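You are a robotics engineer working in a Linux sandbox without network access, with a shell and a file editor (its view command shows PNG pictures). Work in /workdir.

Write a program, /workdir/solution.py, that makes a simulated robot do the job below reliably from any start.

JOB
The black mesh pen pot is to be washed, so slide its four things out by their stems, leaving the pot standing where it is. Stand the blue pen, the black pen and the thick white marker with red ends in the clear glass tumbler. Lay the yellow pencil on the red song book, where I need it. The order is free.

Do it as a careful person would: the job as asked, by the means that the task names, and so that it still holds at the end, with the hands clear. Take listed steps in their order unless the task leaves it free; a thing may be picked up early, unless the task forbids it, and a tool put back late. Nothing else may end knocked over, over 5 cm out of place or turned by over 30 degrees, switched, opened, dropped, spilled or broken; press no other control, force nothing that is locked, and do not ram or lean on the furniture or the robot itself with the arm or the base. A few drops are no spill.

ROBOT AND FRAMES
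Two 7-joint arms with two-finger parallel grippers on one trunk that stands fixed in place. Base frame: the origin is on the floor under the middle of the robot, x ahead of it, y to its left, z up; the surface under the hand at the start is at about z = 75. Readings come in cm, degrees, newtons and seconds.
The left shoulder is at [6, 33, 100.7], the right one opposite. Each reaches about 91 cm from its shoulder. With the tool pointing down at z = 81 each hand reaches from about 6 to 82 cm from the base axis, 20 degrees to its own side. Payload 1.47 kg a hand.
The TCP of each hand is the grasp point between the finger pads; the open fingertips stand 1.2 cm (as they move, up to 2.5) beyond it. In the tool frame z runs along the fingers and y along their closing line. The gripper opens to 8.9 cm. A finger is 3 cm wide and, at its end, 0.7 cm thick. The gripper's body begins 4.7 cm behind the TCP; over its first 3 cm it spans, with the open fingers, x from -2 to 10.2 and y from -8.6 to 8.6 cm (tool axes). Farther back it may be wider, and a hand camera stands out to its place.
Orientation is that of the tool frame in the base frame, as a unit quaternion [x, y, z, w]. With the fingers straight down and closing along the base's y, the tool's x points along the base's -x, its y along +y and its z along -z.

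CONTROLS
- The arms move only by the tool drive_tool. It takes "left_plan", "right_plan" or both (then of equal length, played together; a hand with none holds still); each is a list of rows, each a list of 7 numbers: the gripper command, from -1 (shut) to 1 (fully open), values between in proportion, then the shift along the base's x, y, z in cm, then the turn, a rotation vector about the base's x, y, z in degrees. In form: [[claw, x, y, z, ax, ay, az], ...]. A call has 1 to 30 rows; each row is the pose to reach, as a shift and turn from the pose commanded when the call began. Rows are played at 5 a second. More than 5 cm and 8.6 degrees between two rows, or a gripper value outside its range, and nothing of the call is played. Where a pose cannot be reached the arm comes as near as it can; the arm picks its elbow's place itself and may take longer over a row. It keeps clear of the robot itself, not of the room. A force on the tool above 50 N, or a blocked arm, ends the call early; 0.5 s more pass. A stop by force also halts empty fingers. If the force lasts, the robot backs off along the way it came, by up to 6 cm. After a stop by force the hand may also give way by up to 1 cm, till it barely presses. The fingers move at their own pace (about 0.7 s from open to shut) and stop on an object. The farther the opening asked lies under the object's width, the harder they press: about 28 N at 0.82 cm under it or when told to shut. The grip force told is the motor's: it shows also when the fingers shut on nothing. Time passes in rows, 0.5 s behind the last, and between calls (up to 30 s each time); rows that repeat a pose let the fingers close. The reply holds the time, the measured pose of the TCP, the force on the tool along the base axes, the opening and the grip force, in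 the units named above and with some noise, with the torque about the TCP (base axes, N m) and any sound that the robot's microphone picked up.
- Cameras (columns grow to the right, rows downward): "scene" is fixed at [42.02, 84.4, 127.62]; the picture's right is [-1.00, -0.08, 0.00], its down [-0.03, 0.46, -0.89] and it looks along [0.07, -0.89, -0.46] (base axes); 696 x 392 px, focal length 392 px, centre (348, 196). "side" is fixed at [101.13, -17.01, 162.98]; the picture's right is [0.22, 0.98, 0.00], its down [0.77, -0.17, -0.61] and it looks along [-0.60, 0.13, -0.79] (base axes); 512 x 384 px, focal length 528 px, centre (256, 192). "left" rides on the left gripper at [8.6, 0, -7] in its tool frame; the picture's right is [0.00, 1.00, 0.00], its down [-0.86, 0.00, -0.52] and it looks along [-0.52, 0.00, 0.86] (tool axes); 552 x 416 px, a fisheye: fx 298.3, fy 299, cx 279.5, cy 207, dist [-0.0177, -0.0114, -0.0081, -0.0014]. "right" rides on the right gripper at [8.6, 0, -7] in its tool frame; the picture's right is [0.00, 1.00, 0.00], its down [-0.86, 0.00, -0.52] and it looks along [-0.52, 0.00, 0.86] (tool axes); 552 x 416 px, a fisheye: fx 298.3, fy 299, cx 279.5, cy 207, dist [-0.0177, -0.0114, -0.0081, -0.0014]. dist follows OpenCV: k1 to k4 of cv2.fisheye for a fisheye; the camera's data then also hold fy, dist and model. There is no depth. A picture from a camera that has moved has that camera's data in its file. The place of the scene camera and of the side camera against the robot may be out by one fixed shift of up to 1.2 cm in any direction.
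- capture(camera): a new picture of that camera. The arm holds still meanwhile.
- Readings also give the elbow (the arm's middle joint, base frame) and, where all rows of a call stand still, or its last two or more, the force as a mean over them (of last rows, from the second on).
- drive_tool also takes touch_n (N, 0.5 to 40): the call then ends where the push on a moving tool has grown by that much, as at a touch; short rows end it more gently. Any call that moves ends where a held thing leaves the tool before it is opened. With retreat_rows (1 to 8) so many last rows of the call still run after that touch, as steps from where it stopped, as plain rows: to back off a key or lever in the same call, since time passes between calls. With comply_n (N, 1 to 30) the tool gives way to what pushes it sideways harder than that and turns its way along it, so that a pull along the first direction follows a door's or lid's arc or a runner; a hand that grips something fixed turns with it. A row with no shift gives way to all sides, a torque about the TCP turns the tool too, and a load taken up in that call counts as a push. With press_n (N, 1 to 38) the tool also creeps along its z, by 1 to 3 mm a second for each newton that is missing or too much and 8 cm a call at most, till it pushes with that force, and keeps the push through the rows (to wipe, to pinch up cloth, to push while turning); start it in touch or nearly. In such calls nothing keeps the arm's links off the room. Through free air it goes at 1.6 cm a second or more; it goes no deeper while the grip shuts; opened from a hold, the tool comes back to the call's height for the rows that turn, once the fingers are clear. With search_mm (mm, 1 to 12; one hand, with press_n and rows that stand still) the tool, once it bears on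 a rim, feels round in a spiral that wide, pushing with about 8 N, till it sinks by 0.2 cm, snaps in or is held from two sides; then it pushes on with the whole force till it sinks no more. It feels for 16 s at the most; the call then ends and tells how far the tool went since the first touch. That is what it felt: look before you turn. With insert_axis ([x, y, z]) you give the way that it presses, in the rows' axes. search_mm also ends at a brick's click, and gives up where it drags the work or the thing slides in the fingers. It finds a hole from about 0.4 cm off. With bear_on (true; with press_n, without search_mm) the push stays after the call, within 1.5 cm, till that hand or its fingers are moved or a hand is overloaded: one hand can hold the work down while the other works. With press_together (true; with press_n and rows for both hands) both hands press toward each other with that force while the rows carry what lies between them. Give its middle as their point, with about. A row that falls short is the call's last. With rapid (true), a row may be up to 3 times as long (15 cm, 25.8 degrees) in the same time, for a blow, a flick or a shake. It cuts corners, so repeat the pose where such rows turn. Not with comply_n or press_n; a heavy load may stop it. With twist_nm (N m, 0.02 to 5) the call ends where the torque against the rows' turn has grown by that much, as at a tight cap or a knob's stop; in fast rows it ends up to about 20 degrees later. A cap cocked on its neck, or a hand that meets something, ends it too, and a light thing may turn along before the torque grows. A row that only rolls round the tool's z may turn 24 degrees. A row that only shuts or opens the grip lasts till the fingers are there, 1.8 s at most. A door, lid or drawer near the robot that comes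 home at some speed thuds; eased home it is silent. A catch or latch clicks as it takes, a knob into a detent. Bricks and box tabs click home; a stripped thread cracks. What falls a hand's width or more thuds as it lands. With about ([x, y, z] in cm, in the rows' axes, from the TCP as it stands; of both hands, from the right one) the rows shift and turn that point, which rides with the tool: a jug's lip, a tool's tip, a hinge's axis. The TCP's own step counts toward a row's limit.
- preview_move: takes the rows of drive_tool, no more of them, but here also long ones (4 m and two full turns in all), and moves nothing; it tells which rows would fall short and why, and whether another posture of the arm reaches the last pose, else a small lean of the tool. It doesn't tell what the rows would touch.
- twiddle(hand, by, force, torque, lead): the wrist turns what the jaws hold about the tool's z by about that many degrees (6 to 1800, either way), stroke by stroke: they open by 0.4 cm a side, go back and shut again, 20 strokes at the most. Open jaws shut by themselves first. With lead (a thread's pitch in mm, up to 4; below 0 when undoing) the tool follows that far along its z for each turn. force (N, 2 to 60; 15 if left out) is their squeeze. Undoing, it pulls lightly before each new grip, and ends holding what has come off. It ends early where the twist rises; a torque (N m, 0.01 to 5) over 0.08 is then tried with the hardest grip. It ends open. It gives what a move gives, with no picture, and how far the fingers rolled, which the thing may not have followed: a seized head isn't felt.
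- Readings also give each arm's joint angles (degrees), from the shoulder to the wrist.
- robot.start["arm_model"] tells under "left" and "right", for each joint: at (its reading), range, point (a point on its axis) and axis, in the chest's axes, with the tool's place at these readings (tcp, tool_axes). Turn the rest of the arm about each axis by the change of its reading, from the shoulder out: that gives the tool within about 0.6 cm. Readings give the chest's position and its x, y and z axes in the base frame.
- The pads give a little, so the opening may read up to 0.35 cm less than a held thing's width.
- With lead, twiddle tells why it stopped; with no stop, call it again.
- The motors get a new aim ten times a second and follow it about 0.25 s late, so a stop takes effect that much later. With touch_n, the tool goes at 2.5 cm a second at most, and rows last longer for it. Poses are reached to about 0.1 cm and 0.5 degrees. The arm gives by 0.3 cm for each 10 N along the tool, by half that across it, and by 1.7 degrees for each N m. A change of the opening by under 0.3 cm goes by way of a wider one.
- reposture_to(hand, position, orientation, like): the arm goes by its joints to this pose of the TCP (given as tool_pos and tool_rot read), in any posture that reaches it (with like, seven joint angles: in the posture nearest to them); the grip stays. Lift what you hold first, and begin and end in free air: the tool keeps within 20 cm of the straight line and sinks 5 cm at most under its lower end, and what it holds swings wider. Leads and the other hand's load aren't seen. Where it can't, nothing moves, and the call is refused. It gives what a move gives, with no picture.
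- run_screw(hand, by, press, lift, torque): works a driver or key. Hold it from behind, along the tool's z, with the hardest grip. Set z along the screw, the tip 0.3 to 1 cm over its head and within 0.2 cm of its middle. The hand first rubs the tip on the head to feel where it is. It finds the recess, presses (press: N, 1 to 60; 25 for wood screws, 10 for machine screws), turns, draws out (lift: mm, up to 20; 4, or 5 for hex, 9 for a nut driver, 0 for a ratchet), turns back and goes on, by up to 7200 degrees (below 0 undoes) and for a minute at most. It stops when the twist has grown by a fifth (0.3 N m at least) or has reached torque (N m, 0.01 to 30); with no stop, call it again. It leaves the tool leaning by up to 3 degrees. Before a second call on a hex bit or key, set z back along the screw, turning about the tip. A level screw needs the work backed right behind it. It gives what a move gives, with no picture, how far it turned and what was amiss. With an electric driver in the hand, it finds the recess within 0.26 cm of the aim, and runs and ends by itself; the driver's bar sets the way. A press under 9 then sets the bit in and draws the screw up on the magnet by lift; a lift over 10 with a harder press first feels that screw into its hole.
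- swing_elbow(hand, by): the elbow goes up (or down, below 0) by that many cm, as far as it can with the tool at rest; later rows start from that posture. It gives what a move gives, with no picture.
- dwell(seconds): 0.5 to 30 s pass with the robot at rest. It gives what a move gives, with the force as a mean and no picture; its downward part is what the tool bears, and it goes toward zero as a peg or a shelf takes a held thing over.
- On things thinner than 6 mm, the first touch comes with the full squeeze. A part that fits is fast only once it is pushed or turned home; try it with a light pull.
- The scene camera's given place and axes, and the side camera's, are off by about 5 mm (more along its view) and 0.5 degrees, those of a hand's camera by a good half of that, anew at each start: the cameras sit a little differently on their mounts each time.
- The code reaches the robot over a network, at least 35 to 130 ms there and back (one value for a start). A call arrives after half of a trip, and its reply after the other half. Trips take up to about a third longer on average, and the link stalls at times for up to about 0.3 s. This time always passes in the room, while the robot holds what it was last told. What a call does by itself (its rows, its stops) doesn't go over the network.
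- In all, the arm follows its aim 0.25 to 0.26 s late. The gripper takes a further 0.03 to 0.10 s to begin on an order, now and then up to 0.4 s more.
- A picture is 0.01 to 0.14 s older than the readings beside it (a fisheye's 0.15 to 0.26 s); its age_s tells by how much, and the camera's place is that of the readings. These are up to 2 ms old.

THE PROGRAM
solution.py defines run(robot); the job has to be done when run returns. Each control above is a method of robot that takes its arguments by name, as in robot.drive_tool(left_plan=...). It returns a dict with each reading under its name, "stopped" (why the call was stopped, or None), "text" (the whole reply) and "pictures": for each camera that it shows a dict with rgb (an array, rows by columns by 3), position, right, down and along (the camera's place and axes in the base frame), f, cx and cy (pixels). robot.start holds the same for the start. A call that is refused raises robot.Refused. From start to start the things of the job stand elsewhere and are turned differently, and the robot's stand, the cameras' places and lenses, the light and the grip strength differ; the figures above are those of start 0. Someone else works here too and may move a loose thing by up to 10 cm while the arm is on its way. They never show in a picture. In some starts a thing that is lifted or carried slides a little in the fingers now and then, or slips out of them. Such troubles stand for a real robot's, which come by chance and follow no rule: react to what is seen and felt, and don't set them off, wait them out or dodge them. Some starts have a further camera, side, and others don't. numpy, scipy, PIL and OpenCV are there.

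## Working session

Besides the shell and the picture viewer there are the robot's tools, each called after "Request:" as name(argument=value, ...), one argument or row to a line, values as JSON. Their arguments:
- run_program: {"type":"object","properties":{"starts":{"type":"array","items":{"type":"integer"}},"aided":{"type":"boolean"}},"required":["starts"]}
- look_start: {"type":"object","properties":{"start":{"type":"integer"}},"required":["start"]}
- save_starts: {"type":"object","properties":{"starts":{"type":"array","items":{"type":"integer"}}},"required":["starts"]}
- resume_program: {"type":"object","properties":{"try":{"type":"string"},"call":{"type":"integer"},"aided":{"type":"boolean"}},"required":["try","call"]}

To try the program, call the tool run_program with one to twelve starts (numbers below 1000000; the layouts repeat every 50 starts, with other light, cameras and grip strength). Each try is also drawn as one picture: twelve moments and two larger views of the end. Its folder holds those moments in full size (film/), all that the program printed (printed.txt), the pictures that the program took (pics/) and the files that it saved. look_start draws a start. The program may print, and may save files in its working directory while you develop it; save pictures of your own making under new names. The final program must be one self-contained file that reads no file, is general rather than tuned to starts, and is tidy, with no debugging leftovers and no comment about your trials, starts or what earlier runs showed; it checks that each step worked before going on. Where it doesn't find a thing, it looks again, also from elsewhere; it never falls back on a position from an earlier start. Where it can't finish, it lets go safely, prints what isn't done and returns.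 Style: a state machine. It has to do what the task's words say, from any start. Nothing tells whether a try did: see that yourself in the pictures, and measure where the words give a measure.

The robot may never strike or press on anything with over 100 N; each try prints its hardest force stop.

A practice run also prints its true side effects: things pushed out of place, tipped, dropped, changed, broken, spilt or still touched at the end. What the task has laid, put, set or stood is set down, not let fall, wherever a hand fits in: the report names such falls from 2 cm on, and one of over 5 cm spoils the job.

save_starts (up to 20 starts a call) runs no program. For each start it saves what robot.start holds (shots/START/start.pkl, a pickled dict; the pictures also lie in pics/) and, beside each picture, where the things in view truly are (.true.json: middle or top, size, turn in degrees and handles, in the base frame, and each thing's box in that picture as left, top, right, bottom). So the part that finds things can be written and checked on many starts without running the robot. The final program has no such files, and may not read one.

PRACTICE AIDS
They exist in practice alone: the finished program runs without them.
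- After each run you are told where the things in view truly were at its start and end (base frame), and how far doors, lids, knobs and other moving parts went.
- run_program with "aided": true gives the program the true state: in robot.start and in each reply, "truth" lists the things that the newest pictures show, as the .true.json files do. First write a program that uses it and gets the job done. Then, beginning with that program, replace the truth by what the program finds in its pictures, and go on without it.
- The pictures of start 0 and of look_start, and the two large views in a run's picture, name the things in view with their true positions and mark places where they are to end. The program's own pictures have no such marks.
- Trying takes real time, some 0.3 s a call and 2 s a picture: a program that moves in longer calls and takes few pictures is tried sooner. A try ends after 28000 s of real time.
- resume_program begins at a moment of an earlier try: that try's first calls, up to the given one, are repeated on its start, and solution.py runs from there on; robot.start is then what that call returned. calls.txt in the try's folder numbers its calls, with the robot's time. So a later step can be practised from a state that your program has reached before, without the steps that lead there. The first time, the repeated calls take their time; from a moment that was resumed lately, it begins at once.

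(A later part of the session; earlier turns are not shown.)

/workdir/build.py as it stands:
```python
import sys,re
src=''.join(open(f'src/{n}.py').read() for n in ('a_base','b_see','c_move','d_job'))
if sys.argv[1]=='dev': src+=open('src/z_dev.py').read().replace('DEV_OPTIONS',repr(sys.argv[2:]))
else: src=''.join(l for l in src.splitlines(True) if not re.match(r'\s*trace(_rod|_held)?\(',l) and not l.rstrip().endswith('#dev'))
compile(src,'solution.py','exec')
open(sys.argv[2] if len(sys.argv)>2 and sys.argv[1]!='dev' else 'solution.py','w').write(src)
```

```bash
cd /workdir && cat src/c_move.py
```

```text
# ---------------------------------------------------------------- the arms

class Arm:
    """An arm's kinematics, for judging which poses it reaches with its elbow up."""

    LOW = np.array([-100, -60, -175, 39, -130, 14, -168])
    HIGH = np.array([130, 100, 175, 165, 130, 135, 168])

    def __init__(self, start, side):
        model = start["arm_model"][side]
        chest, frame = np.array(start["chest position"]), np.array(start["chest axes"])
        self.mirror = 1.0 if side == "right" else -1.0
        self.at = np.array(model["at"])
        self.points = np.array(model["point"]) @ frame + chest
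        self.axes = unit(np.array(model["axis"]) @ frame)
        self.tcp = np.array(model["tcp"]) @ frame + chest
        self.tool = Rotation.from_matrix((np.array(model["tool_axes"]) @ frame).T).as_matrix()

    def bearing(self, points):
        """The heading of points as seen from the shoulder."""
        offset = points - self.points[0]
        return np.degrees(np.arctan2(offset[..., 1], offset[..., 0]))

    def forward(self, joints):
        """Tool places, tool axes and Jacobians for rows of joint angles."""
        count = len(joints)
        R, shift = np.tile(np.eye(3), (count, 1, 1)), np.zeros((count, 3))
        axes, points = np.empty((2, count, 7, 3))
        for i in range(7):
            axes[:, i], points[:, i] = R @ self.axes[i], R @ self.points[i] + shift
            R = R @ turn((joints[:, i, None] - self.at[i]) * self.axes[i])
            shift = points[:, i] - R @ self.points[i]
        tcp = R @ self.tcp + shift
        linear = np.radians(np.cross(axes, tcp[:, None] - points))
        return tcp, R @ self.tool, np.concatenate([linear, axes / 3], 2).transpose(0, 2, 1)

    def solve(self, p, R, seed=None):
        """Joint angles for poses, and by how many degrees each keeps inside the easy range."""
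        if seed is None:
            joints = np.tile([0.0, 10, 0, 90, 0, 80, 0], (len(p), 1))
            joints[:, 0] = self.mirror * self.bearing(p - 25 * R[:, :, 2])
            _, now, jacobian = self.forward(joints)
            joints[:, 6] = 3 * (turn_between(now, R) * jacobian[:, 3:, 6]).sum(1)
        else:
            joints = np.array(np.broadcast_to(seed, (len(p), 7)))
        for _ in range(25):
            place, now, jacobian = self.forward(joints)
            error = np.concatenate([p - place, turn_between(now, R) / 3], 1)
            jacobian[:, :, 2] = 0
            back = jacobian.transpose(0, 2, 1)
            step = rotate(back, np.linalg.solve(jacobian @ back + 1e-3 * np.eye(6), error[..., None])[..., 0])
            joints += step / np.maximum(1, np.abs(step).max(1, keepdims=True) / 20)
            if np.abs(step).max() < 0.05:
                break
        if seed is None:
            joints[:, 6] = (joints[:, 6] + 180) % 360 - 180
        margin = np.minimum(joints - self.LOW, self.HIGH - joints).min(1)
        return joints, np.where(np.abs(error).max(1) < 0.3, margin, -99.0)


class Hand:
    """One arm with its gripper and camera, and their latest readings."""

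    def __init__(self, robot, side):
        self.robot, self.side = robot, side
        self.arm = Arm(robot.start, side)
        self.mount = np.zeros(6)
        self.sightings = []
        self.asked_opening = FULL_OPENING
        self.held = self.dropped_at = None
        self.parked = False
        self.read(robot.start)

    def read(self, reply):
        rotation = Rotation.from_quat(reply[self.side + "_tool_rot"]).as_matrix()
        self.pose = np.array(reply[self.side + "_tool_pos"]), rotation
        self.joints = np.array(reply[self.side + "_joint angles"])
        self.opening = reply[self.side + "_gripper_width"]
        self.stopped = reply["stopped"]
        if self.held is not None and self.opening < 0.6 * self.held.kind.radius:
            self.dropped_at, self.held = self.held.in_base(self.pose).middle, None

    def command(self, control, **arguments):
        """Call one of the robot's controls; true unless it was refused or stopped early."""
        try:
            self.read(getattr(self.robot, control)(**arguments))
        except self.robot.Refused as refusal:
            self.stopped = f"refused: {refusal}"
        return not self.stopped

    def play(self, rows, **options):
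        claw = 2 * self.asked_opening / FULL_OPENING - 1
        plan = [[claw, *map(float, row)] for row in rows]
        return self.command("drive_tool", **{self.side + "_plan": plan}, **options)

    def upright_joints(self):
        """The joint angles that give the present pose with the elbow up."""
        joints = self.arm.solve(self.pose[0][None], self.pose[1][None])[0][0]
        joints[6] += 360 * np.round((self.joints[6] - joints[6]) / 360)
        return joints

    def drive(self, way, step=3.0, settle=0, **options):
        """Go through these poses in straight lines; true if the tool arrived at the last."""
        poses, last = [], self.pose
        for pose in way:
            shift, twist = pose[0] - last[0], turn_between(last[1], pose[1])
            count = int(np.ceil(max(np.linalg.norm(shift) / step, np.linalg.norm(twist) / 8.0, 1)))
            poses += [(last[0] + shift * part, turn(twist * part) @ last[1])
                      for part in np.arange(1, count + 1) / count]
            last = pose
        poses += [last] * settle
        self.parked = False
        for first in range(0, len(poses), 30):
            batch = poses[first:first + 30]
            rows = [[*(p - self.pose[0]), *turn_between(self.pose[1], R)] for p, R in batch]
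            if not (self.play(rows, **options) and self.is_at(batch[-1])):
                trace('   drive ended', self.stopped, self.pose[0], 'goal', last[0], self.joints)
                return False
        return True

    def is_at(self, pose):
        return (np.linalg.norm(pose[0] - self.pose[0]) < 0.7
                and np.linalg.norm(turn_between(self.pose[1], pose[1])) < 3)

    def shift(self, vector, **options):
        return self.drive([(self.pose[0] + vector, self.pose[1])], **options)

    def rise_to(self, height):
        if self.pose[0][2] < height - 1:
            self.shift((height - self.pose[0][2]) * UP, step=2.0)

    def grip(self, opening):
        """Open or shut the fingers where the tool stands."""
        self.asked_opening = opening
        self.play(np.zeros((3, 6)))

    def raise_elbow(self):
        if abs(self.joints[2]) > 25:
            self.command("swing_elbow", hand=self.side, by=15)

    def still_holds(self):
        """Whether the fingers still have a stem between them."""
        return self.held is not None

    def look(self):
        picture = self.robot.capture(camera=self.side)["pictures"][self.side]
        return View(picture, self.mount, self.opening, self.held)

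    def measure_cup(self, views, cup):
        """Calibrate the camera on these views of a cup, and give the cup with its refined centre."""
        sighting = rim_sighting(views, cup)
        if sighting is None:
            return cup
        self.sightings.append(sighting)
        calibrate(self.mount, self.sightings)
        trace('   mount', self.side, len(sighting[1]), self.mount, 'centre', np.median(rim_hits(self.mount, *sighting), axis=0), 'spread', rim_hits(self.mount, *sighting).std(0))
        return replace(cup, centre=np.median(rim_hits(self.mount, *sighting), axis=0))


# ---------------------------------------------------------------- planning

class World:
    """What the robot knows of the desk.

    A rod's home is the name of what it stands in or lies on, or None while that is not known.
    """

    def __init__(self):
        self.pot = self.tumbler = self.book = None
        self.marks = self.clutter = np.zeros((0, 4))
        self.homes = dict.fromkeys(KINDS, POT.name)
        self.rods = {}

    @property
    def cups(self):
        return [cup for cup in (self.pot, self.tumbler) if cup]

    def holder(self, rod):
        """The cup or the book that holds a rod, or None."""
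        return next((thing for thing in (*self.cups, self.book) if thing and thing.holds(rod)), None)

    def note(self, thing):
        """Note where a cup or the book is; what it holds has moved along with it."""
        before = getattr(self, thing.name)
        for kind, rod in self.rods.items():
            if before and self.homes[kind] == thing.name:
                rod.end = rod.end + [*(thing.centre - before.centre), 0]
        setattr(self, thing.name, thing)

    def note_rod(self, rod):
        holder = self.holder(rod)
        self.rods[rod.kind], self.homes[rod.kind] = rod, holder.name if holder else "desk"

    def forget(self, kind):
        self.rods.pop(kind, None)
        self.homes[kind] = None

    def obstacles(self, around, without=None):
        """The spheres near these points that stand for everything but the given kind of rod."""
        things = self.cups + [rod for kind, rod in self.rods.items() if kind is not without]
        balls = np.vstack([thing.balls() for thing in things] + [self.clutter])
        near = ((balls[:, :3] > around.min(0) - 24) & (balls[:, :3] < around.max(0) + 24)).all(1)
        return np.vstack([balls[near], [0, 0, 0, 0]])

    def ground(self, points):
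        if self.book is None:
            return np.full(points.shape[:-1], DESK)
        return np.where(self.book.inset(points) > -0.3, Book.top, DESK)

    def headroom(self, p, R, boxes):
        """How far the gripper stays above the desk and the book in each pose."""
        edges = p[:, None] + box_edges(boxes).reshape(-1, 3) @ R.transpose(0, 2, 1)
        return (edges[..., 2] - self.ground(edges)).min(1)


def gripper_gap(p, R, boxes, balls):
    """The least distance between the gripper's boxes and the spheres in each pose; overlap is negative."""
    x, y, z = np.moveaxis(((balls[:, :3] - p[:, None]) @ R).astype(np.float32), -1, 0)
    gaps = np.inf
    for low, high in boxes.astype(np.float32):
        out = [np.maximum(a - v, v - b) for v, a, b in zip((x, np.abs(y), z), low, high)]
        depth = np.minimum(np.maximum.reduce(out), 0)
        gaps = np.minimum(gaps, np.sqrt(sum(np.maximum(v, 0) ** 2 for v in out)) + depth)
    return (gaps - balls[:, 3]).min(1)


def rod_gap(kind, ends, axes, balls):
    """The least distance between a rod and the spheres for each of its places."""
    offsets = balls[:, :3] - ends[:, None]
    along = np.clip(rotate(offsets, axes), kind.radius / 2, kind.length - kind.radius / 2)
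    distances = np.linalg.norm(offsets - along[..., None] * axes[:, None], axis=-1)
    return (distances - balls[:, 3]).min(1) - kind.radius


def free_room(hand, world, p, R):
    """The least distance of the gripper, and of what it holds, from everything else."""
    boxes = gripper_boxes(max(hand.opening, hand.asked_opening))
    balls = world.obstacles(p)
    room = np.minimum(gripper_gap(p, R, boxes, balls), world.headroom(p, R, boxes))
    if hand.held is not None:
        kind, ends, axes = hand.held.kind, p + R @ hand.held.end, R @ hand.held.axis
        lowest = np.minimum(ends[:, 2], ends[:, 2] + kind.length * axes[:, 2])
        room = np.min([room, rod_gap(kind, ends, axes, balls), lowest - Book.top], axis=0)
    return room


def plan_route(hand, world, pose, joints):
    """Poses that lead straight to a goal, turning as the joints would and rising over what is between."""
    start, (here, facing) = hand.upright_joints(), hand.pose
    step, wanted = (3.0, 2.0) if hand.held is None else (2.6, 3.0)
    part = np.linspace(0, 1, 400)[:, None]
    progress, detour = ramp(part, 0.06, 0.94), ramp(np.minimum(part, 1 - part), 0, 0.14)
    seeds = start + progress * (joints - start)
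    p, R = here + progress * (pose[0] - here), hand.arm.forward(seeds)[1]
    R[0], R[-1] = facing, pose[1]
    twists = np.linalg.norm(turn_between(R[:-1], R[1:]), axis=1)
    end_rooms = free_room(hand, world, p[[0, -1]], R[[0, -1]])
    inward = -heading(hand.arm.bearing(p))
    best_spare, best = -np.inf, None
    for rise, pull in sorted(product((0, 2, 4, 7, 11, 16), (0, 5, 10)), key=sum):
        lift = np.maximum(min(here[2], pose[0][2]) + rise - p[:, 2:], 0)
        way = p + detour * (lift * UP + pull * inward)
        effort = np.cumsum(np.append(0, np.maximum(np.linalg.norm(np.diff(way, axis=0), axis=1) / step, twists / 7)))
        rows = np.searchsorted(effort, np.linspace(0, effort[-1], int(effort[-1]) + 2))[1:].clip(0, len(way) - 1)
        rows[-1] = len(way) - 1
        from_ends = np.linalg.norm(way[rows, None] - p[[0, -1]], axis=-1)
        room = free_room(hand, world, way[rows], R[rows])
        spare = (room - np.minimum(wanted, (0.85 * end_rooms + 0.15 * from_ends).min(1))).min()
        if spare > best_spare and room.min() > 0.2 and hand.arm.solve(way[rows], R[rows], seeds[rows])[1].min() > -9:
            best_spare, best = spare, list(zip(way[rows], R[rows]))
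        if best_spare >= 0:
            break
    trace('   route', best and len(best), 'rise', rise, pull, 'spare %.1f' % best_spare, pose[0], joints.round())
    return best


def plan_view(hand, world, target, bearing, pitch, distance):
    """A free and reachable pose that looks at the target about so, and its joint angles."""
    options = list(product((0, 4, 8, 13), (0, -9, 9, -17), (0, 12, -12)))
    options.sort(key=lambda o: o[0] / 4 + abs(o[1]) / 9 + abs(o[2]) / 11)
    R = np.array([tool_axes(bearing + swing, CAMERA_PITCH - pitch - dip) for _, dip, swing in options])
    back = distance + np.array([option[0] for option in options])
    p = target - rotate(R, back[:, None] * CAMERA_LOOKS + CAMERA_AT)
    joints, margin = hand.arm.solve(p, R)
    fit = np.flatnonzero((margin > 0) & (free_room(hand, world, p, R) > 2.5))
    return ((p[fit[0]], R[fit[0]]), joints[fit[0]]) if len(fit) else None


def tool_about(direction, roll, slant):
    """Tool axes whose fingers shut across a rod, rolled round it and slanted from its direction."""
    level = np.cross(UP, direction)
    level = unit(np.where(np.linalg.norm(level, axis=-1, keepdims=True) < 1e-3, [0, 1, 0], level))
    closing = rotate(turn(roll[:, None] * direction), level)
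    along = rotate(turn(-slant[:, None] * closing), direction)
    return np.stack([np.cross(closing, along), closing, along], -1)


@dataclass
class Move:
    """A planned grasp or set-down: the pose at the thing, and the free pose to come from."""
    pose: tuple
    ready: tuple
    joints: np.ndarray
    opening: float
    score: float
    lift: np.ndarray = None


def best_reachable(arm, p, R, shifts, scores, count=1, coming_from=None):
    """The best trials whose poses are reached both in place and at each shift from it.

    Gives their indices, their scores, and their joint angles at each shift. Given joint angles
    to come from, trials that are quickly reached from there are preferred.
    """
    picks = np.argsort(-scores)[:1500]
    picks = picks[np.isfinite(scores[picks])]
    if not len(picks):
        return []
    joints, margin = arm.solve(p[picks], R[picks])
    shifted, margins = zip(*(arm.solve((p + shift)[picks], R[picks], joints) for shift in shifts))
    margin = np.min([margin, *margins], axis=0)
    total = scores[picks] + 0.05 * np.minimum(margin, 20)
    if coming_from is not None:
        total -= 0.012 * np.linalg.norm(joints - coming_from, axis=1)
    order = [i for i in np.argsort(-total) if margin[i] > -5][:count]
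    return [(picks[i], total[i], *(angles[i] for angles in shifted)) for i in order]


def grasp_trials(rod, standing):
    """Rows of (from which end, roll, slant, distance from that end, place across the pads)."""
    if standing:
        ends, rolls = [float(rod.axis[2] > 0)], range(0, 360, 15)
        if rod.kind.goal == "book":
            return product(ends, rolls, (-60, 45, 55, 65, 75), (1.0, 1.7, 2.5, 3.5, 4.5, 5.5), (-0.5, 0, 0.5))
        slants, distances = (-30, -15, 0, 12, 24, 36, 50, 65, 80), (0.5, 0.8, 1.1, 1.5, 2.0, 2.5)
        return product(ends, rolls, slants, distances, (-1.1, -0.55, 0, 0.55, 1.1))
    distances = (2, 3.5, 5, 7, 8.5) if rod.kind.goal == "book" else (1.6, 2.4, 3.2, 4.0, 4.8)
    slants = [sign * slant for sign in (-1, 1) for slant in (36, 47, 58, 66, 74, 82, 90)]
    return product((0, 1), (0, 180), slants, distances, [0])


def pad_hold(rod, p, R):
    """How much of a rod's stem lies well between the pads in each pose."""
    stem, tip = rod.at(np.arange(0.8, rod.kind.length - 1.5, 0.1)), fingertip(2 * rod.kind.radius)
    x, _, z = np.moveaxis((stem - p[:, None]) @ R, -1, 0)
    return 0.1 * (ramp(np.abs(x), 1.7, 0.7) * ramp(z, tip, tip - 0.5) * (z > tip - 4)).sum(1)


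def plan_grasp(hand, world, rod, goal):
    """The grasp with most room round the fingers and most stem between them, or None.

    Only grasps from which this hand can go on to set the rod down at the goal are considered.
    """
    kind = rod.kind
    cup = next((cup for cup in world.cups if cup.holds(rod)), None)
    standing = abs(rod.axis[2]) > 0.6
    flipped, roll, slant, distance, across = np.array(list(grasp_trials(rod, standing)), float).T
    direction = rod.axis * (1 - 2 * flipped[:, None])
    R = tool_about(direction, roll, slant)
    held_at = rod.at(flipped * kind.length) + distance[:, None] * direction
    p = held_at - rotate(R, np.outer(across, [1, 0, 0]) + [0, 0, 1.5 if kind.goal == "book" else 1.0])
    width = 2 * kind.radius
    if not standing:
        sunk = np.maximum(0.08 - world.headroom(p, R, gripper_boxes(width)), 0)
        p -= (sunk / np.maximum(-R[:, 2, 2], 0.3))[:, None] * R[:, :, 2]

    balls, approach = world.obstacles(p, without=kind), -6.0 * R[:, :, 2]
    openings = (width + 2.0, width + 1.2)
    rooms = [np.min([gripper_gap(p, R, gripper_boxes(opening, width), balls),
                     gripper_gap(p + approach / 2, R, gripper_boxes(opening), balls),
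                     gripper_gap(p + approach, R, gripper_boxes(opening), balls),
                     np.full(len(p), (opening - width) / 2)], axis=0) for opening in openings]
    room, hold = np.max(rooms, axis=0), pad_hold(rod, p, R)
    best_slant = 90 if not standing else 65 if kind.goal == "book" else 15
    scores = (np.interp(room, (-0.15, 0.08, 0.12, 0.6, 1.0), (-2.5, -1.7, 0.3, 1.9, 2.6))
              + np.interp(hold, (0, 0.4, 1.1, 2.3), (0, 3.5, 6.0, 7.4)) + 0.25 * np.minimum(distance, 4)
              - 0.02 * np.abs(np.abs(slant) - best_slant) - 0.6 * (slant < 0) - 0.5 * flipped)
    unfit = ((room < -0.15) | (hold < 0.03) | (R[:, 2, 2] > -0.1)
             | (gripper_gap(p, R, gripper_boxes(width)[3:], rod.balls()) < 0)
             | (world.headroom(p, R, gripper_boxes(openings[0])) < 0.03))
    scores[unfit] = -np.inf

    rise = cup.rim + 4.0 - rod.foot[2] if cup else 12.0
    lifts = [rise * UP]
    if cup:
        lifts.insert(0, rise * rod.axis / rod.axis[2])
    for lift in lifts:
        moves = []
        for i, score, joints, lifted in best_reachable(hand.arm, p, R, (approach, lift), scores, count=14):
            then = plan_set_down(hand.arm, lifted, world, rod.in_tool((p[i], R[i])), goal)
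            if then:
                opening = openings[int(rooms[1][i] > rooms[0][i] + 0.1)]
                ready = p[i] + approach[i], R[i]
                moves.append(Move((p[i], R[i]), ready, joints, opening, score + 0.7 * then.score, lift))
                moves[-1].text = ('grasp', kind.name, hand.side, 'roll %d slant %d dist %.1f across %.1f hold %.2f room %.2f' % (roll[i], slant[i], distance[i], across[i], hold[i], room[i]), p[i], R[i][:, 2], joints.round(), '->', then.joints.round())  #dev
        if moves:
            trace(*max(moves, key=lambda move: move.score).text)
            return max(moves, key=lambda move: move.score)
    trace('no grasp', kind.name, hand.side, 'best', scores.max(), room.max())
    return None


def leaning_places(cup, kind):
    """Feet and downward directions for a rod that leans outward, just short of the cup's rim."""
    bearing, inset = np.array(list(product(range(0, 360, 15), (0.65, 1.4, 2.2)))).T
    outward = heading(bearing)
    feet = cup.point(cup.floor) + (cup.floor_radius - kind.radius - inset)[:, None] * outward
    at_rim = cup.point(cup.rim) + (cup.rim_radius - kind.radius - 0.5) * outward
    return feet, unit(feet - at_rim), -0.4 * inset


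def lying_places(book, kind):
    """Far ends and directions for a rod across the middle of the book, dipping to that end."""
    skew, flip = np.array(list(product(range(-50, 51, 10), (0, 180)))).T
    direction = unit(heading(book.yaw + skew + flip) - 0.04 * UP)
    far_ends = book.point(book.top + kind.radius) + direction * [1, 1, 0] * kind.length / 2
    return far_ends, direction, -0.015 * np.abs(skew)


def plan_set_down(arm, coming_from, world, held, goal):
    """How to lower a rod, given in tool axes, into a cup or onto the book; or None."""
    kind, on_book = held.kind, isinstance(goal, Book)
    tips = held.ends
    near, far = tips[np.argsort(np.linalg.norm(tips, axis=1))]
    pointing = unit(far - near)
    feet, directions, liking = lying_places(goal, kind) if on_book else leaning_places(goal, kind)

    others = [rod for other, rod in world.rods.items() if other is not kind]
    rod_balls = np.vstack([rod.balls() for rod in others] + [[0, 0, 0, 0]])
    fit = np.min([rod_gap(kind, feet + rise * UP, -directions, rod_balls) for rise in range(0, 14, 2)], axis=0)
    liking = liking + 3.0 * np.minimum(fit, 1.0) - 0.4 * np.clip(fit - 1.0, 0, 2) * (not on_book)
    places = np.argsort(-liking)[:24]
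    rolls = (0.0, 180.0) if on_book else np.arange(0.0, 360, 15)
    place, roll = np.repeat(places, len(rolls)), np.tile(rolls, len(places))
    across = unit([0, 1, 0] - pointing[1] * pointing)
    in_tool = np.column_stack([np.cross(across, pointing), across, pointing])
    R = tool_about(directions[place], roll, np.zeros(len(roll))) @ in_tool.T
    p = feet[place] - R @ far

    opening = 2 * kind.radius + 1.6
    boxes, balls = gripper_boxes(opening, 0), world.obstacles(p, without=kind)
    p += np.maximum(-world.headroom(p, R, boxes[:1]), 0)[:, None] * UP
    room = np.min([gripper_gap(p + shift, R, boxes, balls) for shift in (0, 3 * UP, -4 * R[:, :, 2])], axis=0)
    scores = liking[place] + 2.0 * np.minimum(room, 1.2)
    scores[(room < 0.1) | (R[:, 2, 2] > 0.1) | (world.headroom(p, R, boxes[3:]) < 1)] = -np.inf
    hover = (12.0 if on_book else goal.rim - goal.floor + 4.0) * UP
    for i, score, joints in best_reachable(arm, p, R, (hover,), scores, coming_from=coming_from):
        move = Move((p[i], R[i]), (p[i] + hover, R[i]), joints, opening, score)
        move.text = ('set down', kind.name, goal.name, 'fit %.2f room %.2f' % (fit[place[i]], room[i]), 'foot', feet[place[i]], directions[place[i]], 'z', R[i][:, 2], joints.round())  #dev
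        return move
    return None
```

```bash
cd /workdir && cat src/d_job.py
```

```text
# ---------------------------------------------------------------- the job

class State(Enum):
    SURVEY = auto()
    CHOOSE = auto()
    LOCATE = auto()
    SEARCH = auto()
    GRASP = auto()
    DRAW_OUT = auto()
    CARRY = auto()
    SIGHT_GOAL = auto()
    FIND_GOAL = auto()
    SET_DOWN = auto()
    RELEASE = auto()
    VERIFY = auto()
    LET_GO = auto()
    REVIEW = auto()
    FINISH = auto()
    DONE = auto()


# Viewpoints are (swing round the target from the arm's own bearing, pitch below the horizon).
ROUND_A_CUP = ((-22, 50), (-75, 50), (-140, 72), (140, 72), (75, 50), (25, 50))
OVER_THE_DESK = ((-25, 62), (-85, 62), (85, 62), (25, 62))
# Each overview is a distance ahead and the distances sideways that each hand looks at.
OVERVIEWS = ((57, (34, 10)), (64, (44, 22, 0)), (48, (46, 24, 2)))

LEAST_STANDING_SCORE = 0.06
LEAST_LYING_SCORE = 0.12
MAX_ATTEMPTS = 12
MAX_APPROACHES = 6


class Job:
    """The state machine. Each state is the method of its name and returns the next state."""

    def __init__(self, robot):
        self.hands = [Hand(robot, "left"), Hand(robot, "right")]
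        self.hand = self.hands[0]
        self.world = World()
        self.unsure = {POT.name, TUMBLER.name, Book.name}
        self.attempts = Counter()
        self.set_down_by_hand, self.just_measured = set(), set()
        self.last_seen = {}
        self.overviews = self.approaches = 0
        self.goal_sighted = self.goal_found = self.lowered_before = self.reviewed = False
        self.kind = self.goal = self.move = self.doubted = None

    def run(self):
        state = State.SURVEY
        while state is not State.DONE:
            trace('##', state.name, self.kind and self.kind.name)
            state = getattr(self, state.name.lower())()

    # ---- moving

    def travel(self, hand, pose, joints):
        """Take the hand through free air to a pose; true if it got there."""
        self.just_measured.clear()
        way = plan_route(hand, self.world, pose, joints)
        if way is None:
            hand.rise_to(DESK + 30)
            way = plan_route(hand, self.world, pose, joints)
        return way is not None and hand.drive(way, step=4.0, settle=1)

    def park(self, hand):
        if not hand.parked:
            side = -hand.arm.mirror
            pose = np.array([36.0, 38 * side, 110.0]), tool_axes(45 * side, 0)
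            hand.raise_elbow()
            hand.parked = self.travel(hand, pose, hand.arm.solve(pose[0][None], pose[1][None])[0][0])

    def use(self, hand):
        """Make this the working hand, with the other one out of its way."""
        for other in self.hands:
            if other is not hand:
                self.park(other)
        self.hand = hand

    def use_hand_near(self, point):
        """Change an empty hand for the other if this point lies well over on that one's side."""
        if self.hand.held is None and point[1] * self.hand.arm.mirror > 16:
            self.use(self.hands[int(point[1] < 0)])

    def hands_for(self, kind):
        """Both hands, the one on the side of this kind's goal first."""
        on_left = getattr(self.world, kind.goal).centre[1] > self.world.pot.centre[1]
        return self.hands if on_left else self.hands[::-1]

    # ---- looking

    def look_at(self, target, viewpoints, distance=25):
        """Pictures of a point by the working hand, in the order that turns its wrist least."""
        hand, views = self.hand, []
        if hand.held is None:
            hand.asked_opening = FULL_OPENING
            hand.raise_elbow()
        for swing, pitch in viewpoints[::-1] if hand.joints[6] > 0 else viewpoints:
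            bearing = hand.arm.bearing(target) + hand.arm.mirror * swing
            planned = plan_view(hand, self.world, target, bearing, pitch, distance)
            if planned and self.travel(hand, *planned):
                views.append(hand.look())
        return views

    def overview(self):
        """Pictures of the whole desk from high above, by both hands and from new places each time."""
        ahead, sideways = OVERVIEWS[self.overviews % len(OVERVIEWS)]
        self.overviews += 1
        views = []
        for hand in self.hands[::-1]:
            self.use(hand)
            for y in sideways:
                views += self.look_at(np.array([ahead, -hand.arm.mirror * y, DESK]), ((-30, 72),), 42)
        return views

    def find(self, views, thing, near=None, not_at=()):
        """The pot, the tumbler or the book as these pictures show it, or None."""
        if not views:
            return None
        if thing.name == Book.name:
            return find_book(views, near)
        others = [cup.centre for cup in self.world.cups if cup.name != thing.name]
        return find_cup(views, thing, near, [*not_at, *others])

    def look_closely(self, thing):
        """Measure a cup or the book from all round, following it if it is moved; gives the pictures."""
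        self.use_hand_near(thing.centre)
        for rounds_left in (2, 1, 0):
            if thing.name == Book.name:
                views = self.look_at(thing.point(Book.top), OVER_THE_DESK, 28)
            else:
                views = self.look_at(thing.point(thing.rim), ROUND_A_CUP)
            found = self.find(views, thing, thing.centre)
            if found is None:
                break
            agreeing = [view for view in views if still_there(view, found) is not False]
            steady = views[-1] in agreeing and len(agreeing) >= len(views) - 1
            if len(agreeing) > 2 and (not rounds_left or steady and apart(found.centre, thing.centre) < 4):
                self.world.note(found if thing.name == Book.name else self.hand.measure_cup(agreeing, found))
                self.unsure.discard(thing.name)
                return agreeing
            thing = self.find(views[-1:], thing, thing.centre) or found
            self.world.note(thing)
        self.unsure.add(thing.name)
        return []

    def inspect(self, name):
        """Look closely at a cup or the book, and note which of the rods it holds."""
        world = self.world
        views = self.look_closely(getattr(world, name))
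        thing = getattr(world, name)
        for kind in KINDS:
            in_hand = kind is self.kind and self.hand.still_holds()
            if not views or in_hand or world.homes[kind] not in (name, None):
                continue
            self.last_seen.setdefault(kind, thing.centre)
            if name == Book.name:
                rod = self.find_lying(views, kind, thing.point(DESK), 15)
            else:
                rod = self.find_standing(views, kind, thing)
            self.note(kind, rod)
            if rod:
                self.just_measured.add(kind)

    def note(self, kind, rod):
        """Note where a rod has been found, or that it has not."""
        if rod is None:
            self.world.forget(kind)
        else:
            self.world.note_rod(rod)
            self.last_seen[kind] = rod.middle

    def discount_others(self, views, kind):
        """Keep what is known to be something else from being taken for the black pen."""
        if kind is BLACK_PEN:
            others = [rod.balls() for other, rod in self.world.rods.items() if other is not kind]
            balls = np.vstack(others + [cup.dark_parts() for cup in self.world.cups])
            for view in views:
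                view.discount(balls)

    def find_standing(self, views, kind, cup):
        self.discount_others(views, kind)
        box = cup.point(DESK) - [9, 9, 0], cup.point(DESK + 19) + [9, 9, 0]
        rod = find_rod(views, kind, *box, standing_in(cup, kind))
        trace_rod('rod in ' + cup.name, kind, rod)
        least = LEAST_STANDING_SCORE * (0.5 if self.world.homes[kind] == cup.name else 1)
        return rod if rod and rod.score > least and cup.holds(rod) else None

    def find_lying(self, views, kind, point=None, reach=0, least=LEAST_LYING_SCORE):
        """A rod that lies within reach of a point, or anywhere on the desk; or None."""
        self.discount_others(views, kind)
        for view in views:
            view.discount(self.world.marks, view.maps)
        if point is None:
            box = np.array([*WORK_AREA[0], DESK + kind.radius]), np.array([*WORK_AREA[1], Book.top + 1])
        else:
            box = point - [reach, reach, 0], point + [reach, reach, 13]
        rod = find_rod(views, kind, *box, lying_about(kind, self.world.book))
        trace_rod('rod lying %d' % len(views), kind, rod)
        return rod if rod and rod.score > least else None

    def inspect_spot(self, place):
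        """Look closely for the wanted rod round a place on the desk."""
        point = np.array([*np.clip(place[:2], *WORK_AREA), DESK])
        self.use_hand_near(point)
        self.world.forget(self.kind)
        views = self.look_at(point, OVER_THE_DESK, 28)
        if len(views) > 1:
            self.note(self.kind, self.find_lying(views, self.kind, point, 16))
        if self.world.homes[self.kind] in ("desk", Book.name):
            self.just_measured.add(self.kind)

    def scan_desk(self):
        """Look for the wanted rod from high above, and closely at the likeliest place."""
        views = self.overview()
        rod = self.find_lying(views, self.kind, least=0.0) if views else None
        if rod:
            self.inspect_spot(rod.middle)

    def looks_unmoved(self, rod):
        """Whether one more picture shows a rod, or the cup that holds it, where it was measured."""
        view, holder = self.hand.look(), self.world.holder(rod)
        verdict = still_there(view, holder) if isinstance(holder, Cup) else None
        score = rod_scores([view], rod.kind, rod.end[None], rod.axis[None])[0]
        trace('   ready score %.2f' % score)
        return score > LEAST_STANDING_SCORE if verdict is None else verdict

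    def is_placed(self, kind):
        return kind in self.set_down_by_hand and self.world.homes[kind] == kind.goal

    def head_for(self, goal):
        """Begin to take the held rod to the thing of this name."""
        self.goal, self.approaches = goal, 0
        self.goal_sighted = self.goal_found = self.lowered_before = False

    def lost(self):
        """The rod has left the fingers: rise clear of wherever it fell, and look for it."""
        print(f"The {self.kind.name} slipped out of the fingers.")
        self.last_seen[self.kind] = self.hand.dropped_at
        self.hand.rise_to(DESK + 23)
        return State.SEARCH

    # ---- the states

    def survey(self):
        """Find the pot, the tumbler and the book from above, and make sure of each from close by."""
        world = self.world
        for _ in OVERVIEWS:
            views, rejected = self.overview(), {name: [] for name in self.unsure}
            for _ in range(2):
                for thing in (POT, TUMBLER, Book):
                    if thing.name in self.unsure:
                        setattr(world, thing.name, self.find(views, thing, not_at=rejected[thing.name]))
                if world.pot and world.tumbler and world.book and not self.attempts:
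                    world.marks, world.clutter = find_others(views, world.book, world.cups)
                for thing in (world.book, world.tumbler, world.pot):
                    if thing and thing.name in self.unsure:
                        rejected[thing.name].append(thing.centre)
                        self.inspect(thing.name)
                if not self.unsure:
                    return State.CHOOSE
        print("Not found: the " + " and the ".join(sorted(self.unsure)) + ".")
        return State.FINISH

    def choose(self):
        """Take the next rod that is not in its place; one that keeps failing waits for the others."""
        left = [kind for kind in KINDS if not self.is_placed(kind) and self.attempts[kind] < MAX_ATTEMPTS]
        if not left:
            return State.FINISH if self.reviewed else State.REVIEW
        if self.unsure:
            return State.SURVEY
        self.kind = min(left, key=lambda kind: self.attempts[kind] // 3)
        self.attempts[self.kind] += 1
        self.use(self.hands_for(self.kind)[0])
        return State.LOCATE

    def locate(self):
        """Measure the wanted rod where it was last seen, at first in the pot."""
        home = self.world.homes[self.kind]
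        if self.kind in self.just_measured:
            return State.GRASP
        if home == "desk":
            self.inspect_spot(self.last_seen[self.kind])
        elif home:
            self.inspect(home)
        if self.unsure:
            return State.CHOOSE
        return State.GRASP if self.world.homes[self.kind] else State.SEARCH

    def search(self):
        """Look for a missing rod: where it was last, then all over the desk and in both cups."""
        place = self.last_seen[self.kind]
        cups = sorted(self.world.cups, key=lambda cup: apart(cup.centre, place))
        looks = [partial(self.inspect_spot, place), self.scan_desk]
        looks += [partial(self.inspect, cup.name) for cup in cups]
        if apart(cups[0].centre, place) < 7:
            looks.insert(0, looks.pop(2))
        for look in looks:
            look()
            if self.world.homes[self.kind]:
                return State.CHOOSE
        self.attempts[self.kind] += 3
        return State.CHOOSE

    def grasp(self):
        """Come up to the stem, see that it is still there, and shut the fingers on it.

        A fallen rod that no hand can take all the way to its goal goes by way of the pot.
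        """
        world, kind = self.world, self.kind
        rod = world.rods[kind]
        goals = [kind.goal] + [POT.name] * (world.homes[kind] not in (POT.name, kind.goal))
        for goal, hand in product(goals, self.hands_for(kind)):
            self.move = move = plan_grasp(hand, world, rod, getattr(world, goal))
            if move:
                break
        else:
            self.attempts[kind] += 2
            self.just_measured.clear()
            return State.CHOOSE
        self.use(hand)
        hand.raise_elbow()
        hand.asked_opening = move.opening
        if not self.travel(hand, move.ready, move.joints):
            return State.CHOOSE
        measured_twice = self.doubted is not None and apart(self.doubted.ends, rod.ends).max() < 1
        if not self.looks_unmoved(rod) and not measured_twice:
            self.doubted = replace(rod)
            return State.CHOOSE
        arrived = hand.drive([move.pose], step=0.4, touch_n=4)
        if arrived or np.linalg.norm(hand.pose[0] - move.pose[0]) < 0.9:
            hand.grip(0.0)
            world.forget(kind)
            trace('   shut', hand.opening, hand.pose[0] - move.pose[0])
            if kind.gauge[0] < hand.opening < kind.gauge[1]:
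                hand.held = rod.in_tool(hand.pose)
                hand.held.end[1] = hand.held.axis[1] = 0
                self.set_down_by_hand.discard(kind)
                self.head_for(goal)
                return State.DRAW_OUT
            hand.grip(move.opening)
        hand.drive([move.ready], step=1.0)
        return State.CHOOSE

    def draw_out(self):
        """Slide the rod out along its own line until its foot is well over the rim."""
        self.hand.shift(self.move.lift, step=1.2, settle=1)
        return State.CARRY if self.hand.still_holds() else self.lost()

    def carry(self):
        """Bring the rod over its goal, and see that the goal is still there."""
        hand = self.hand
        goal = getattr(self.world, self.goal)
        self.approaches += 1
        self.move = move = plan_set_down(hand.arm, hand.upright_joints(), self.world, hand.held, goal)
        if move is None or self.approaches > MAX_APPROACHES:
            return State.LET_GO
        trace(*move.text)
        too_level_to_see = move.ready[1][2, 2] > -0.6
        if too_level_to_see and not self.goal_sighted:
            return State.SIGHT_GOAL
        arrived = self.travel(hand, move.ready, move.joints)
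        if not hand.still_holds():
            return self.lost()
        if not arrived:
            return State.CARRY
        verdict = still_there(hand.look(), goal)
        trace_held(hand)
        if verdict is None:
            return State.SET_DOWN if self.goal_sighted else State.SIGHT_GOAL
        return State.SET_DOWN if verdict or self.goal_found else State.FIND_GOAL

    def sight_goal(self):
        """Turn the camera on the goal, with the rod in hand, to see that it is still there."""
        hand, goal = self.hand, getattr(self.world, self.goal)
        target, closing = goal.point(DESK + 5), hand.pose[1][:, 1]
        facing = np.degrees(np.arctan2(-closing[0], closing[1]))
        swing = (hand.arm.mirror * (facing - hand.arm.bearing(target)) + 180) % 360 - 180
        views = self.look_at(target, [(np.copysign(np.clip(abs(swing), 30, 150), swing), 70)], 30)
        if not hand.still_holds():
            return self.lost()
        self.goal_sighted = any(still_there(view, goal) for view in views)
        return State.CARRY if self.goal_sighted else State.FIND_GOAL

    def find_goal(self):
        """The goal is not seen where it was: measure it anew from all round."""
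        self.inspect(self.goal)
        if not self.hand.still_holds():
            return self.lost()
        self.goal_sighted = self.goal_found = self.goal not in self.unsure
        return State.CARRY if self.goal_found else State.LET_GO

    def set_down(self):
        """Lower the rod until it is felt to bear, at about the height where it should.

        A rod that has slid in the fingers bears sooner; far too soon is believed only the second time.
        """
        hand, (p, R) = self.hand, self.move.pose
        goal = getattr(self.world, self.goal)
        firm = 6 if goal.name == Book.name else 2.5
        if hand.drive([(p + 1.5 * UP, R)], step=0.5, touch_n=firm + 1.5):
            hand.drive([(p - 1.5 * UP, R)], step=0.2, touch_n=firm)
        trace('   set', hand.stopped, hand.pose[0] - p, 'w', hand.opening)
        if not hand.still_holds():
            return self.lost()
        height = hand.pose[0][2] - p[2]
        bears = hand.stopped and height < (6.0 if self.lowered_before else 3.5)
        verdict = still_there(hand.look(), goal)
        in_place = verdict or (height > -0.7 and (verdict is None or self.goal_found))
        if bears and in_place:
            return State.RELEASE
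        self.lowered_before = True
        hand.drive([self.move.ready], step=1.5)
        if not hand.still_holds():
            return self.lost()
        return State.CARRY if verdict else State.FIND_GOAL

    def release(self):
        """Open the fingers a little and draw them back along their own line."""
        hand = self.hand
        rod, hand.held = hand.held.in_base(hand.pose), None
        self.world.rods[self.kind], self.world.homes[self.kind] = rod, self.goal
        self.last_seen[self.kind] = rod.middle
        self.set_down_by_hand.add(self.kind)
        hand.grip(self.move.opening)
        hand.shift(-4.5 * hand.pose[1][:, 2], step=1.0)
        hand.shift(4 * UP, step=2.0)
        return State.VERIFY

    def verify(self):
        """See that the rod has stayed where it was set down, and the earlier ones too."""
        self.inspect(self.goal)
        return State.CHOOSE

    def let_go(self):
        """The goal cannot be served: stand the rod back in the pot, or set it down where it is."""
        hand = self.hand
        self.attempts[self.kind] += 2
        if self.goal != POT.name:
            self.head_for(POT.name)
            return State.CARRY
        hand.shift((DESK - hand.pose[0][2]) * UP, step=0.5, touch_n=3)
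        self.last_seen[self.kind], hand.held = hand.pose[0], None
        hand.grip(4.0)
        hand.rise_to(DESK + 23)
        return State.CHOOSE

    def review(self):
        """Look once more at each goal that was not the last to be seen."""
        self.reviewed = True
        for name in {kind.goal for kind in KINDS} - {self.goal} - self.unsure:
            self.inspect(name)
        return State.CHOOSE

    def finish(self):
        for hand in self.hands:
            self.park(hand)
        undone = [kind for kind in KINDS if not self.is_placed(kind)]
        for kind in undone:
            if self.world.homes[kind] == kind.goal:
                print(f"Not done properly: the {kind.name} is at the {kind.goal}, but it fell there.")
            else:
                print(f"Not done: the {kind.name} was not brought to the {kind.goal}.")
        if not undone:
            print("Done: the three pens stand in the tumbler and the pencil lies on the book.")
        return State.DONE


def run(robot):
    Job(robot).run()
```

```bash
cd /workdir && cat src/z_dev.py && cat brief.sh tr.sh ed.py && ls runs && python3 build.py dev move=0.5 movepot=0.3 drop=0.25 && wc -l solution.py
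```

```text
# ================================================================ development harness
import pickle as _pickle, time as _time
np.set_printoptions(precision=2, suppress=True, linewidth=250)
_F = open('trace.txt', 'w'); _TRUTH = {}; _LOG = []; _NOW = [0.0, 0]
def trace(*a): print('[%5.1f %3d]' % tuple(_NOW), *a, file=_F, flush=True)
def trace_rod(tag, kind, rod):
    if rod is None: return trace(tag, kind.name, None)
    name = {'marker': 'marker pen', 'pencil': 'pencil'}.get(kind.name, 'pen')
    c = [t for t in _TRUTH.get('now', []) if t['name'] == name]
    e = ''
    if c:
        t = min(c, key=lambda t: np.linalg.norm(t['centre'] - rod.middle))
        e = 'ERR %s true z %s yaw %s tilt %s' % (rod.middle - t['centre'], t['foot_top_z'], t['yaw'], t['tilt'])
    trace(tag, kind.name, 'score %.2f' % rod.score, 'mid', rod.middle, 'axis', rod.axis, e)
def trace_held(hand):
    guess = hand.held.in_base(hand.pose)
    trace_rod('   held slide w %.2f' % hand.opening, guess.kind, guess)
class _Spy:
    def __init__(self, robot): self._r = robot; self.start = robot.start; self.Refused = robot.Refused; self._seen = {}
    def __getattr__(self, name):
        def call(**kw):
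            r = getattr(self._r, name)(**kw)
            _NOW[1] += 1; _NOW[0] = r.get('time', _NOW[0])
            if 'truth' in r and name == 'capture':
                _TRUTH['now'] = r['truth']
                for t in r['truth']:
                    if t['name'] in ('tumbler', 'song book', 'pen pot'):
                        old = self._seen.get(t['name'])
                        if old is None or np.linalg.norm(np.array(old) - t['centre']) > 0.25:
                            trace('TRUE', t['name'], old, '->', t['centre'], t['yaw']); self._seen[t['name']] = t['centre']
            if name == 'capture':
                _LOG.append((_NOW[1], kw['camera'], dict(r['pictures'][kw['camera']], rgb=cv2.imencode('.png', r['pictures'][kw['camera']]['rgb'])[1]), r.get('truth'), self._last))
            else:
                self._last = {k: v for k, v in r.items() if k not in ('pictures', 'truth', 'text')}
                extra = [l for l in r['text'].split('\n') if not l.startswith(('left', 'right', 'chest', 'time'))]
                if extra: trace('   says', extra)
            return r
        return call
_OPT = dict(o.split('=') for o in DEV_OPTIONS if o)
_RNG = [None]; _DONE = set(); _BLIND = [0]
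def _chance(key, name):
    if key in _DONE: return False
    _DONE.add(key)
    return _RNG[0].random() < float(_OPT.get(name, 0))
_travel = Job.travel
def _dropping(self, hand, pose, joints):
    if hand.held is not None and _chance(('drop', self.kind), 'drop'):
        way = plan_route(hand, self.world, pose, joints)
        hand.drive(way[:int(len(way) * _RNG[0].uniform(0.1, 0.9)) + 1], step=2.2)
        trace('REHEARSED DROP', hand.pose[0]); print('(rehearsed drop)')
        hand.grip(3.0); hand.grip(0.0)
        return False
    return _travel(self, hand, pose, joints)
Job.travel = _dropping
def _mislead(self, name):
    thing = getattr(self.world, name)
    while True:
        centre = thing.centre + heading(_RNG[0].uniform(0, 360))[:2] * _RNG[0].uniform(2, 10)
        if all(apart(centre, c.centre) > 10 for c in self.world.cups if c.name != name): break
    trace('REHEARSED MISBELIEF', name, thing.centre, '->', centre, 'blind', _BLIND[0]); print('(rehearsed misbelief)')
    self.world.note(replace(thing, centre=centre))
_grasp, _carry, _there, _trials = Job.grasp, Job.carry, still_there, grasp_trials
def _grasp2(self):
    if self.world.homes[self.kind] == 'pot' and _chance(('pot', self.kind), 'movepot'):
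        _BLIND[0] = int(_RNG[0].random() < 0.3); _mislead(self, 'pot')
    return _grasp(self)
def _carry2(self):
    if _chance(('goal', self.kind), 'move'):
        _BLIND[0] = int(_RNG[0].random() < 0.4); _mislead(self, self.goal)
    return _carry(self)
def still_there(view, thing):
    if _BLIND[0]: _BLIND[0] = 0; return True
    return _there(view, thing)
def grasp_trials(rod, standing):
    rows = list(_trials(rod, standing))
    return [r for r in rows if standing or 'slant' not in _OPT or abs(r[2]) <= float(_OPT['slant'])]
Job.grasp, Job.carry = _grasp2, _carry2
_run = run
def run(robot):
    t = _time.process_time(); _RNG[0] = np.random.default_rng(int(robot.start['pictures']['left']['rgb'].sum()))
    try: _run(_Spy(robot))
    finally:
        trace('cpu', _time.process_time() - t); _pickle.dump(_LOG, open('log.pkl', 'wb'))
#!/bin/bash
# key lines of runs
for r in "$@"; do echo "=== $r"; ./tr.sh $r | grep -E "REHEARSED|TRUE .*\] ->|grasp|shut|set |drive ended|SEARCH|SIGHT|LET_GO|SURVEY|rod lying|cpu|held" | sed -e 's/true z//' -e 's/the commanded pose is now the measured one//' -e 's/ foot .*//' -e 's/\(room [0-9.]*\) \[.*/\1/' -e 's/\(held slide.* w [0-9.]*\) .*ERR/\1 ERR/' -e 's/  */ /g' | grep -v "set down" | cut -c1-170; done
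#!/bin/bash
# usage: tr.sh rundir [from] [to]
grep -v -E "route|says|mount|elbow|drive ended stopped in row.*changed by" runs/$1/trace.txt | sed -e 's/stopped in row [0-9]* ([a-z]* hand): the force on the tool changed by as much as was asked; the commanded pose now lies on the row.s line, as far along as the tool got/TOUCH/' | sed -n "${2:-1},${3:-400}p" | cut -c1-200
A='/workdir/src/a_base.py'; B='/workdir/src/b_see.py'; C='/workdir/src/c_move.py'; D='/workdir/src/d_job.py'; Z='/workdir/src/z_dev.py'
def sub(path, old, new, count=1):
    s=open(path).read()
    assert s.count(old)>=1, (path, old)
    open(path,'w').write(s.replace(old,new,count))
def between(path, start, stop, new):
    s=open(path).read()
    i=s.index(start); j=s.index(stop,i) if stop else len(s)
    open(path,'w').write(s[:i]+new+s[j:])
002_start0
003_start0
004_start0
005_start13
005_start14
005_start19
005_start5
006_start0
007_start1
007_start2
007_start3
007_start4
007_start5
007_start6
008_start2
008_start4
009_start7
010_start10
010_start11
010_start12
010_start13
010_start8
010_start9
011_start11
011_start14
011_start15
011_start16
011_start17
011_start18
011_start19
012_start50
012_start51
012_start53
012_start55
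012_start56
012_start58
1632 solution.py
```

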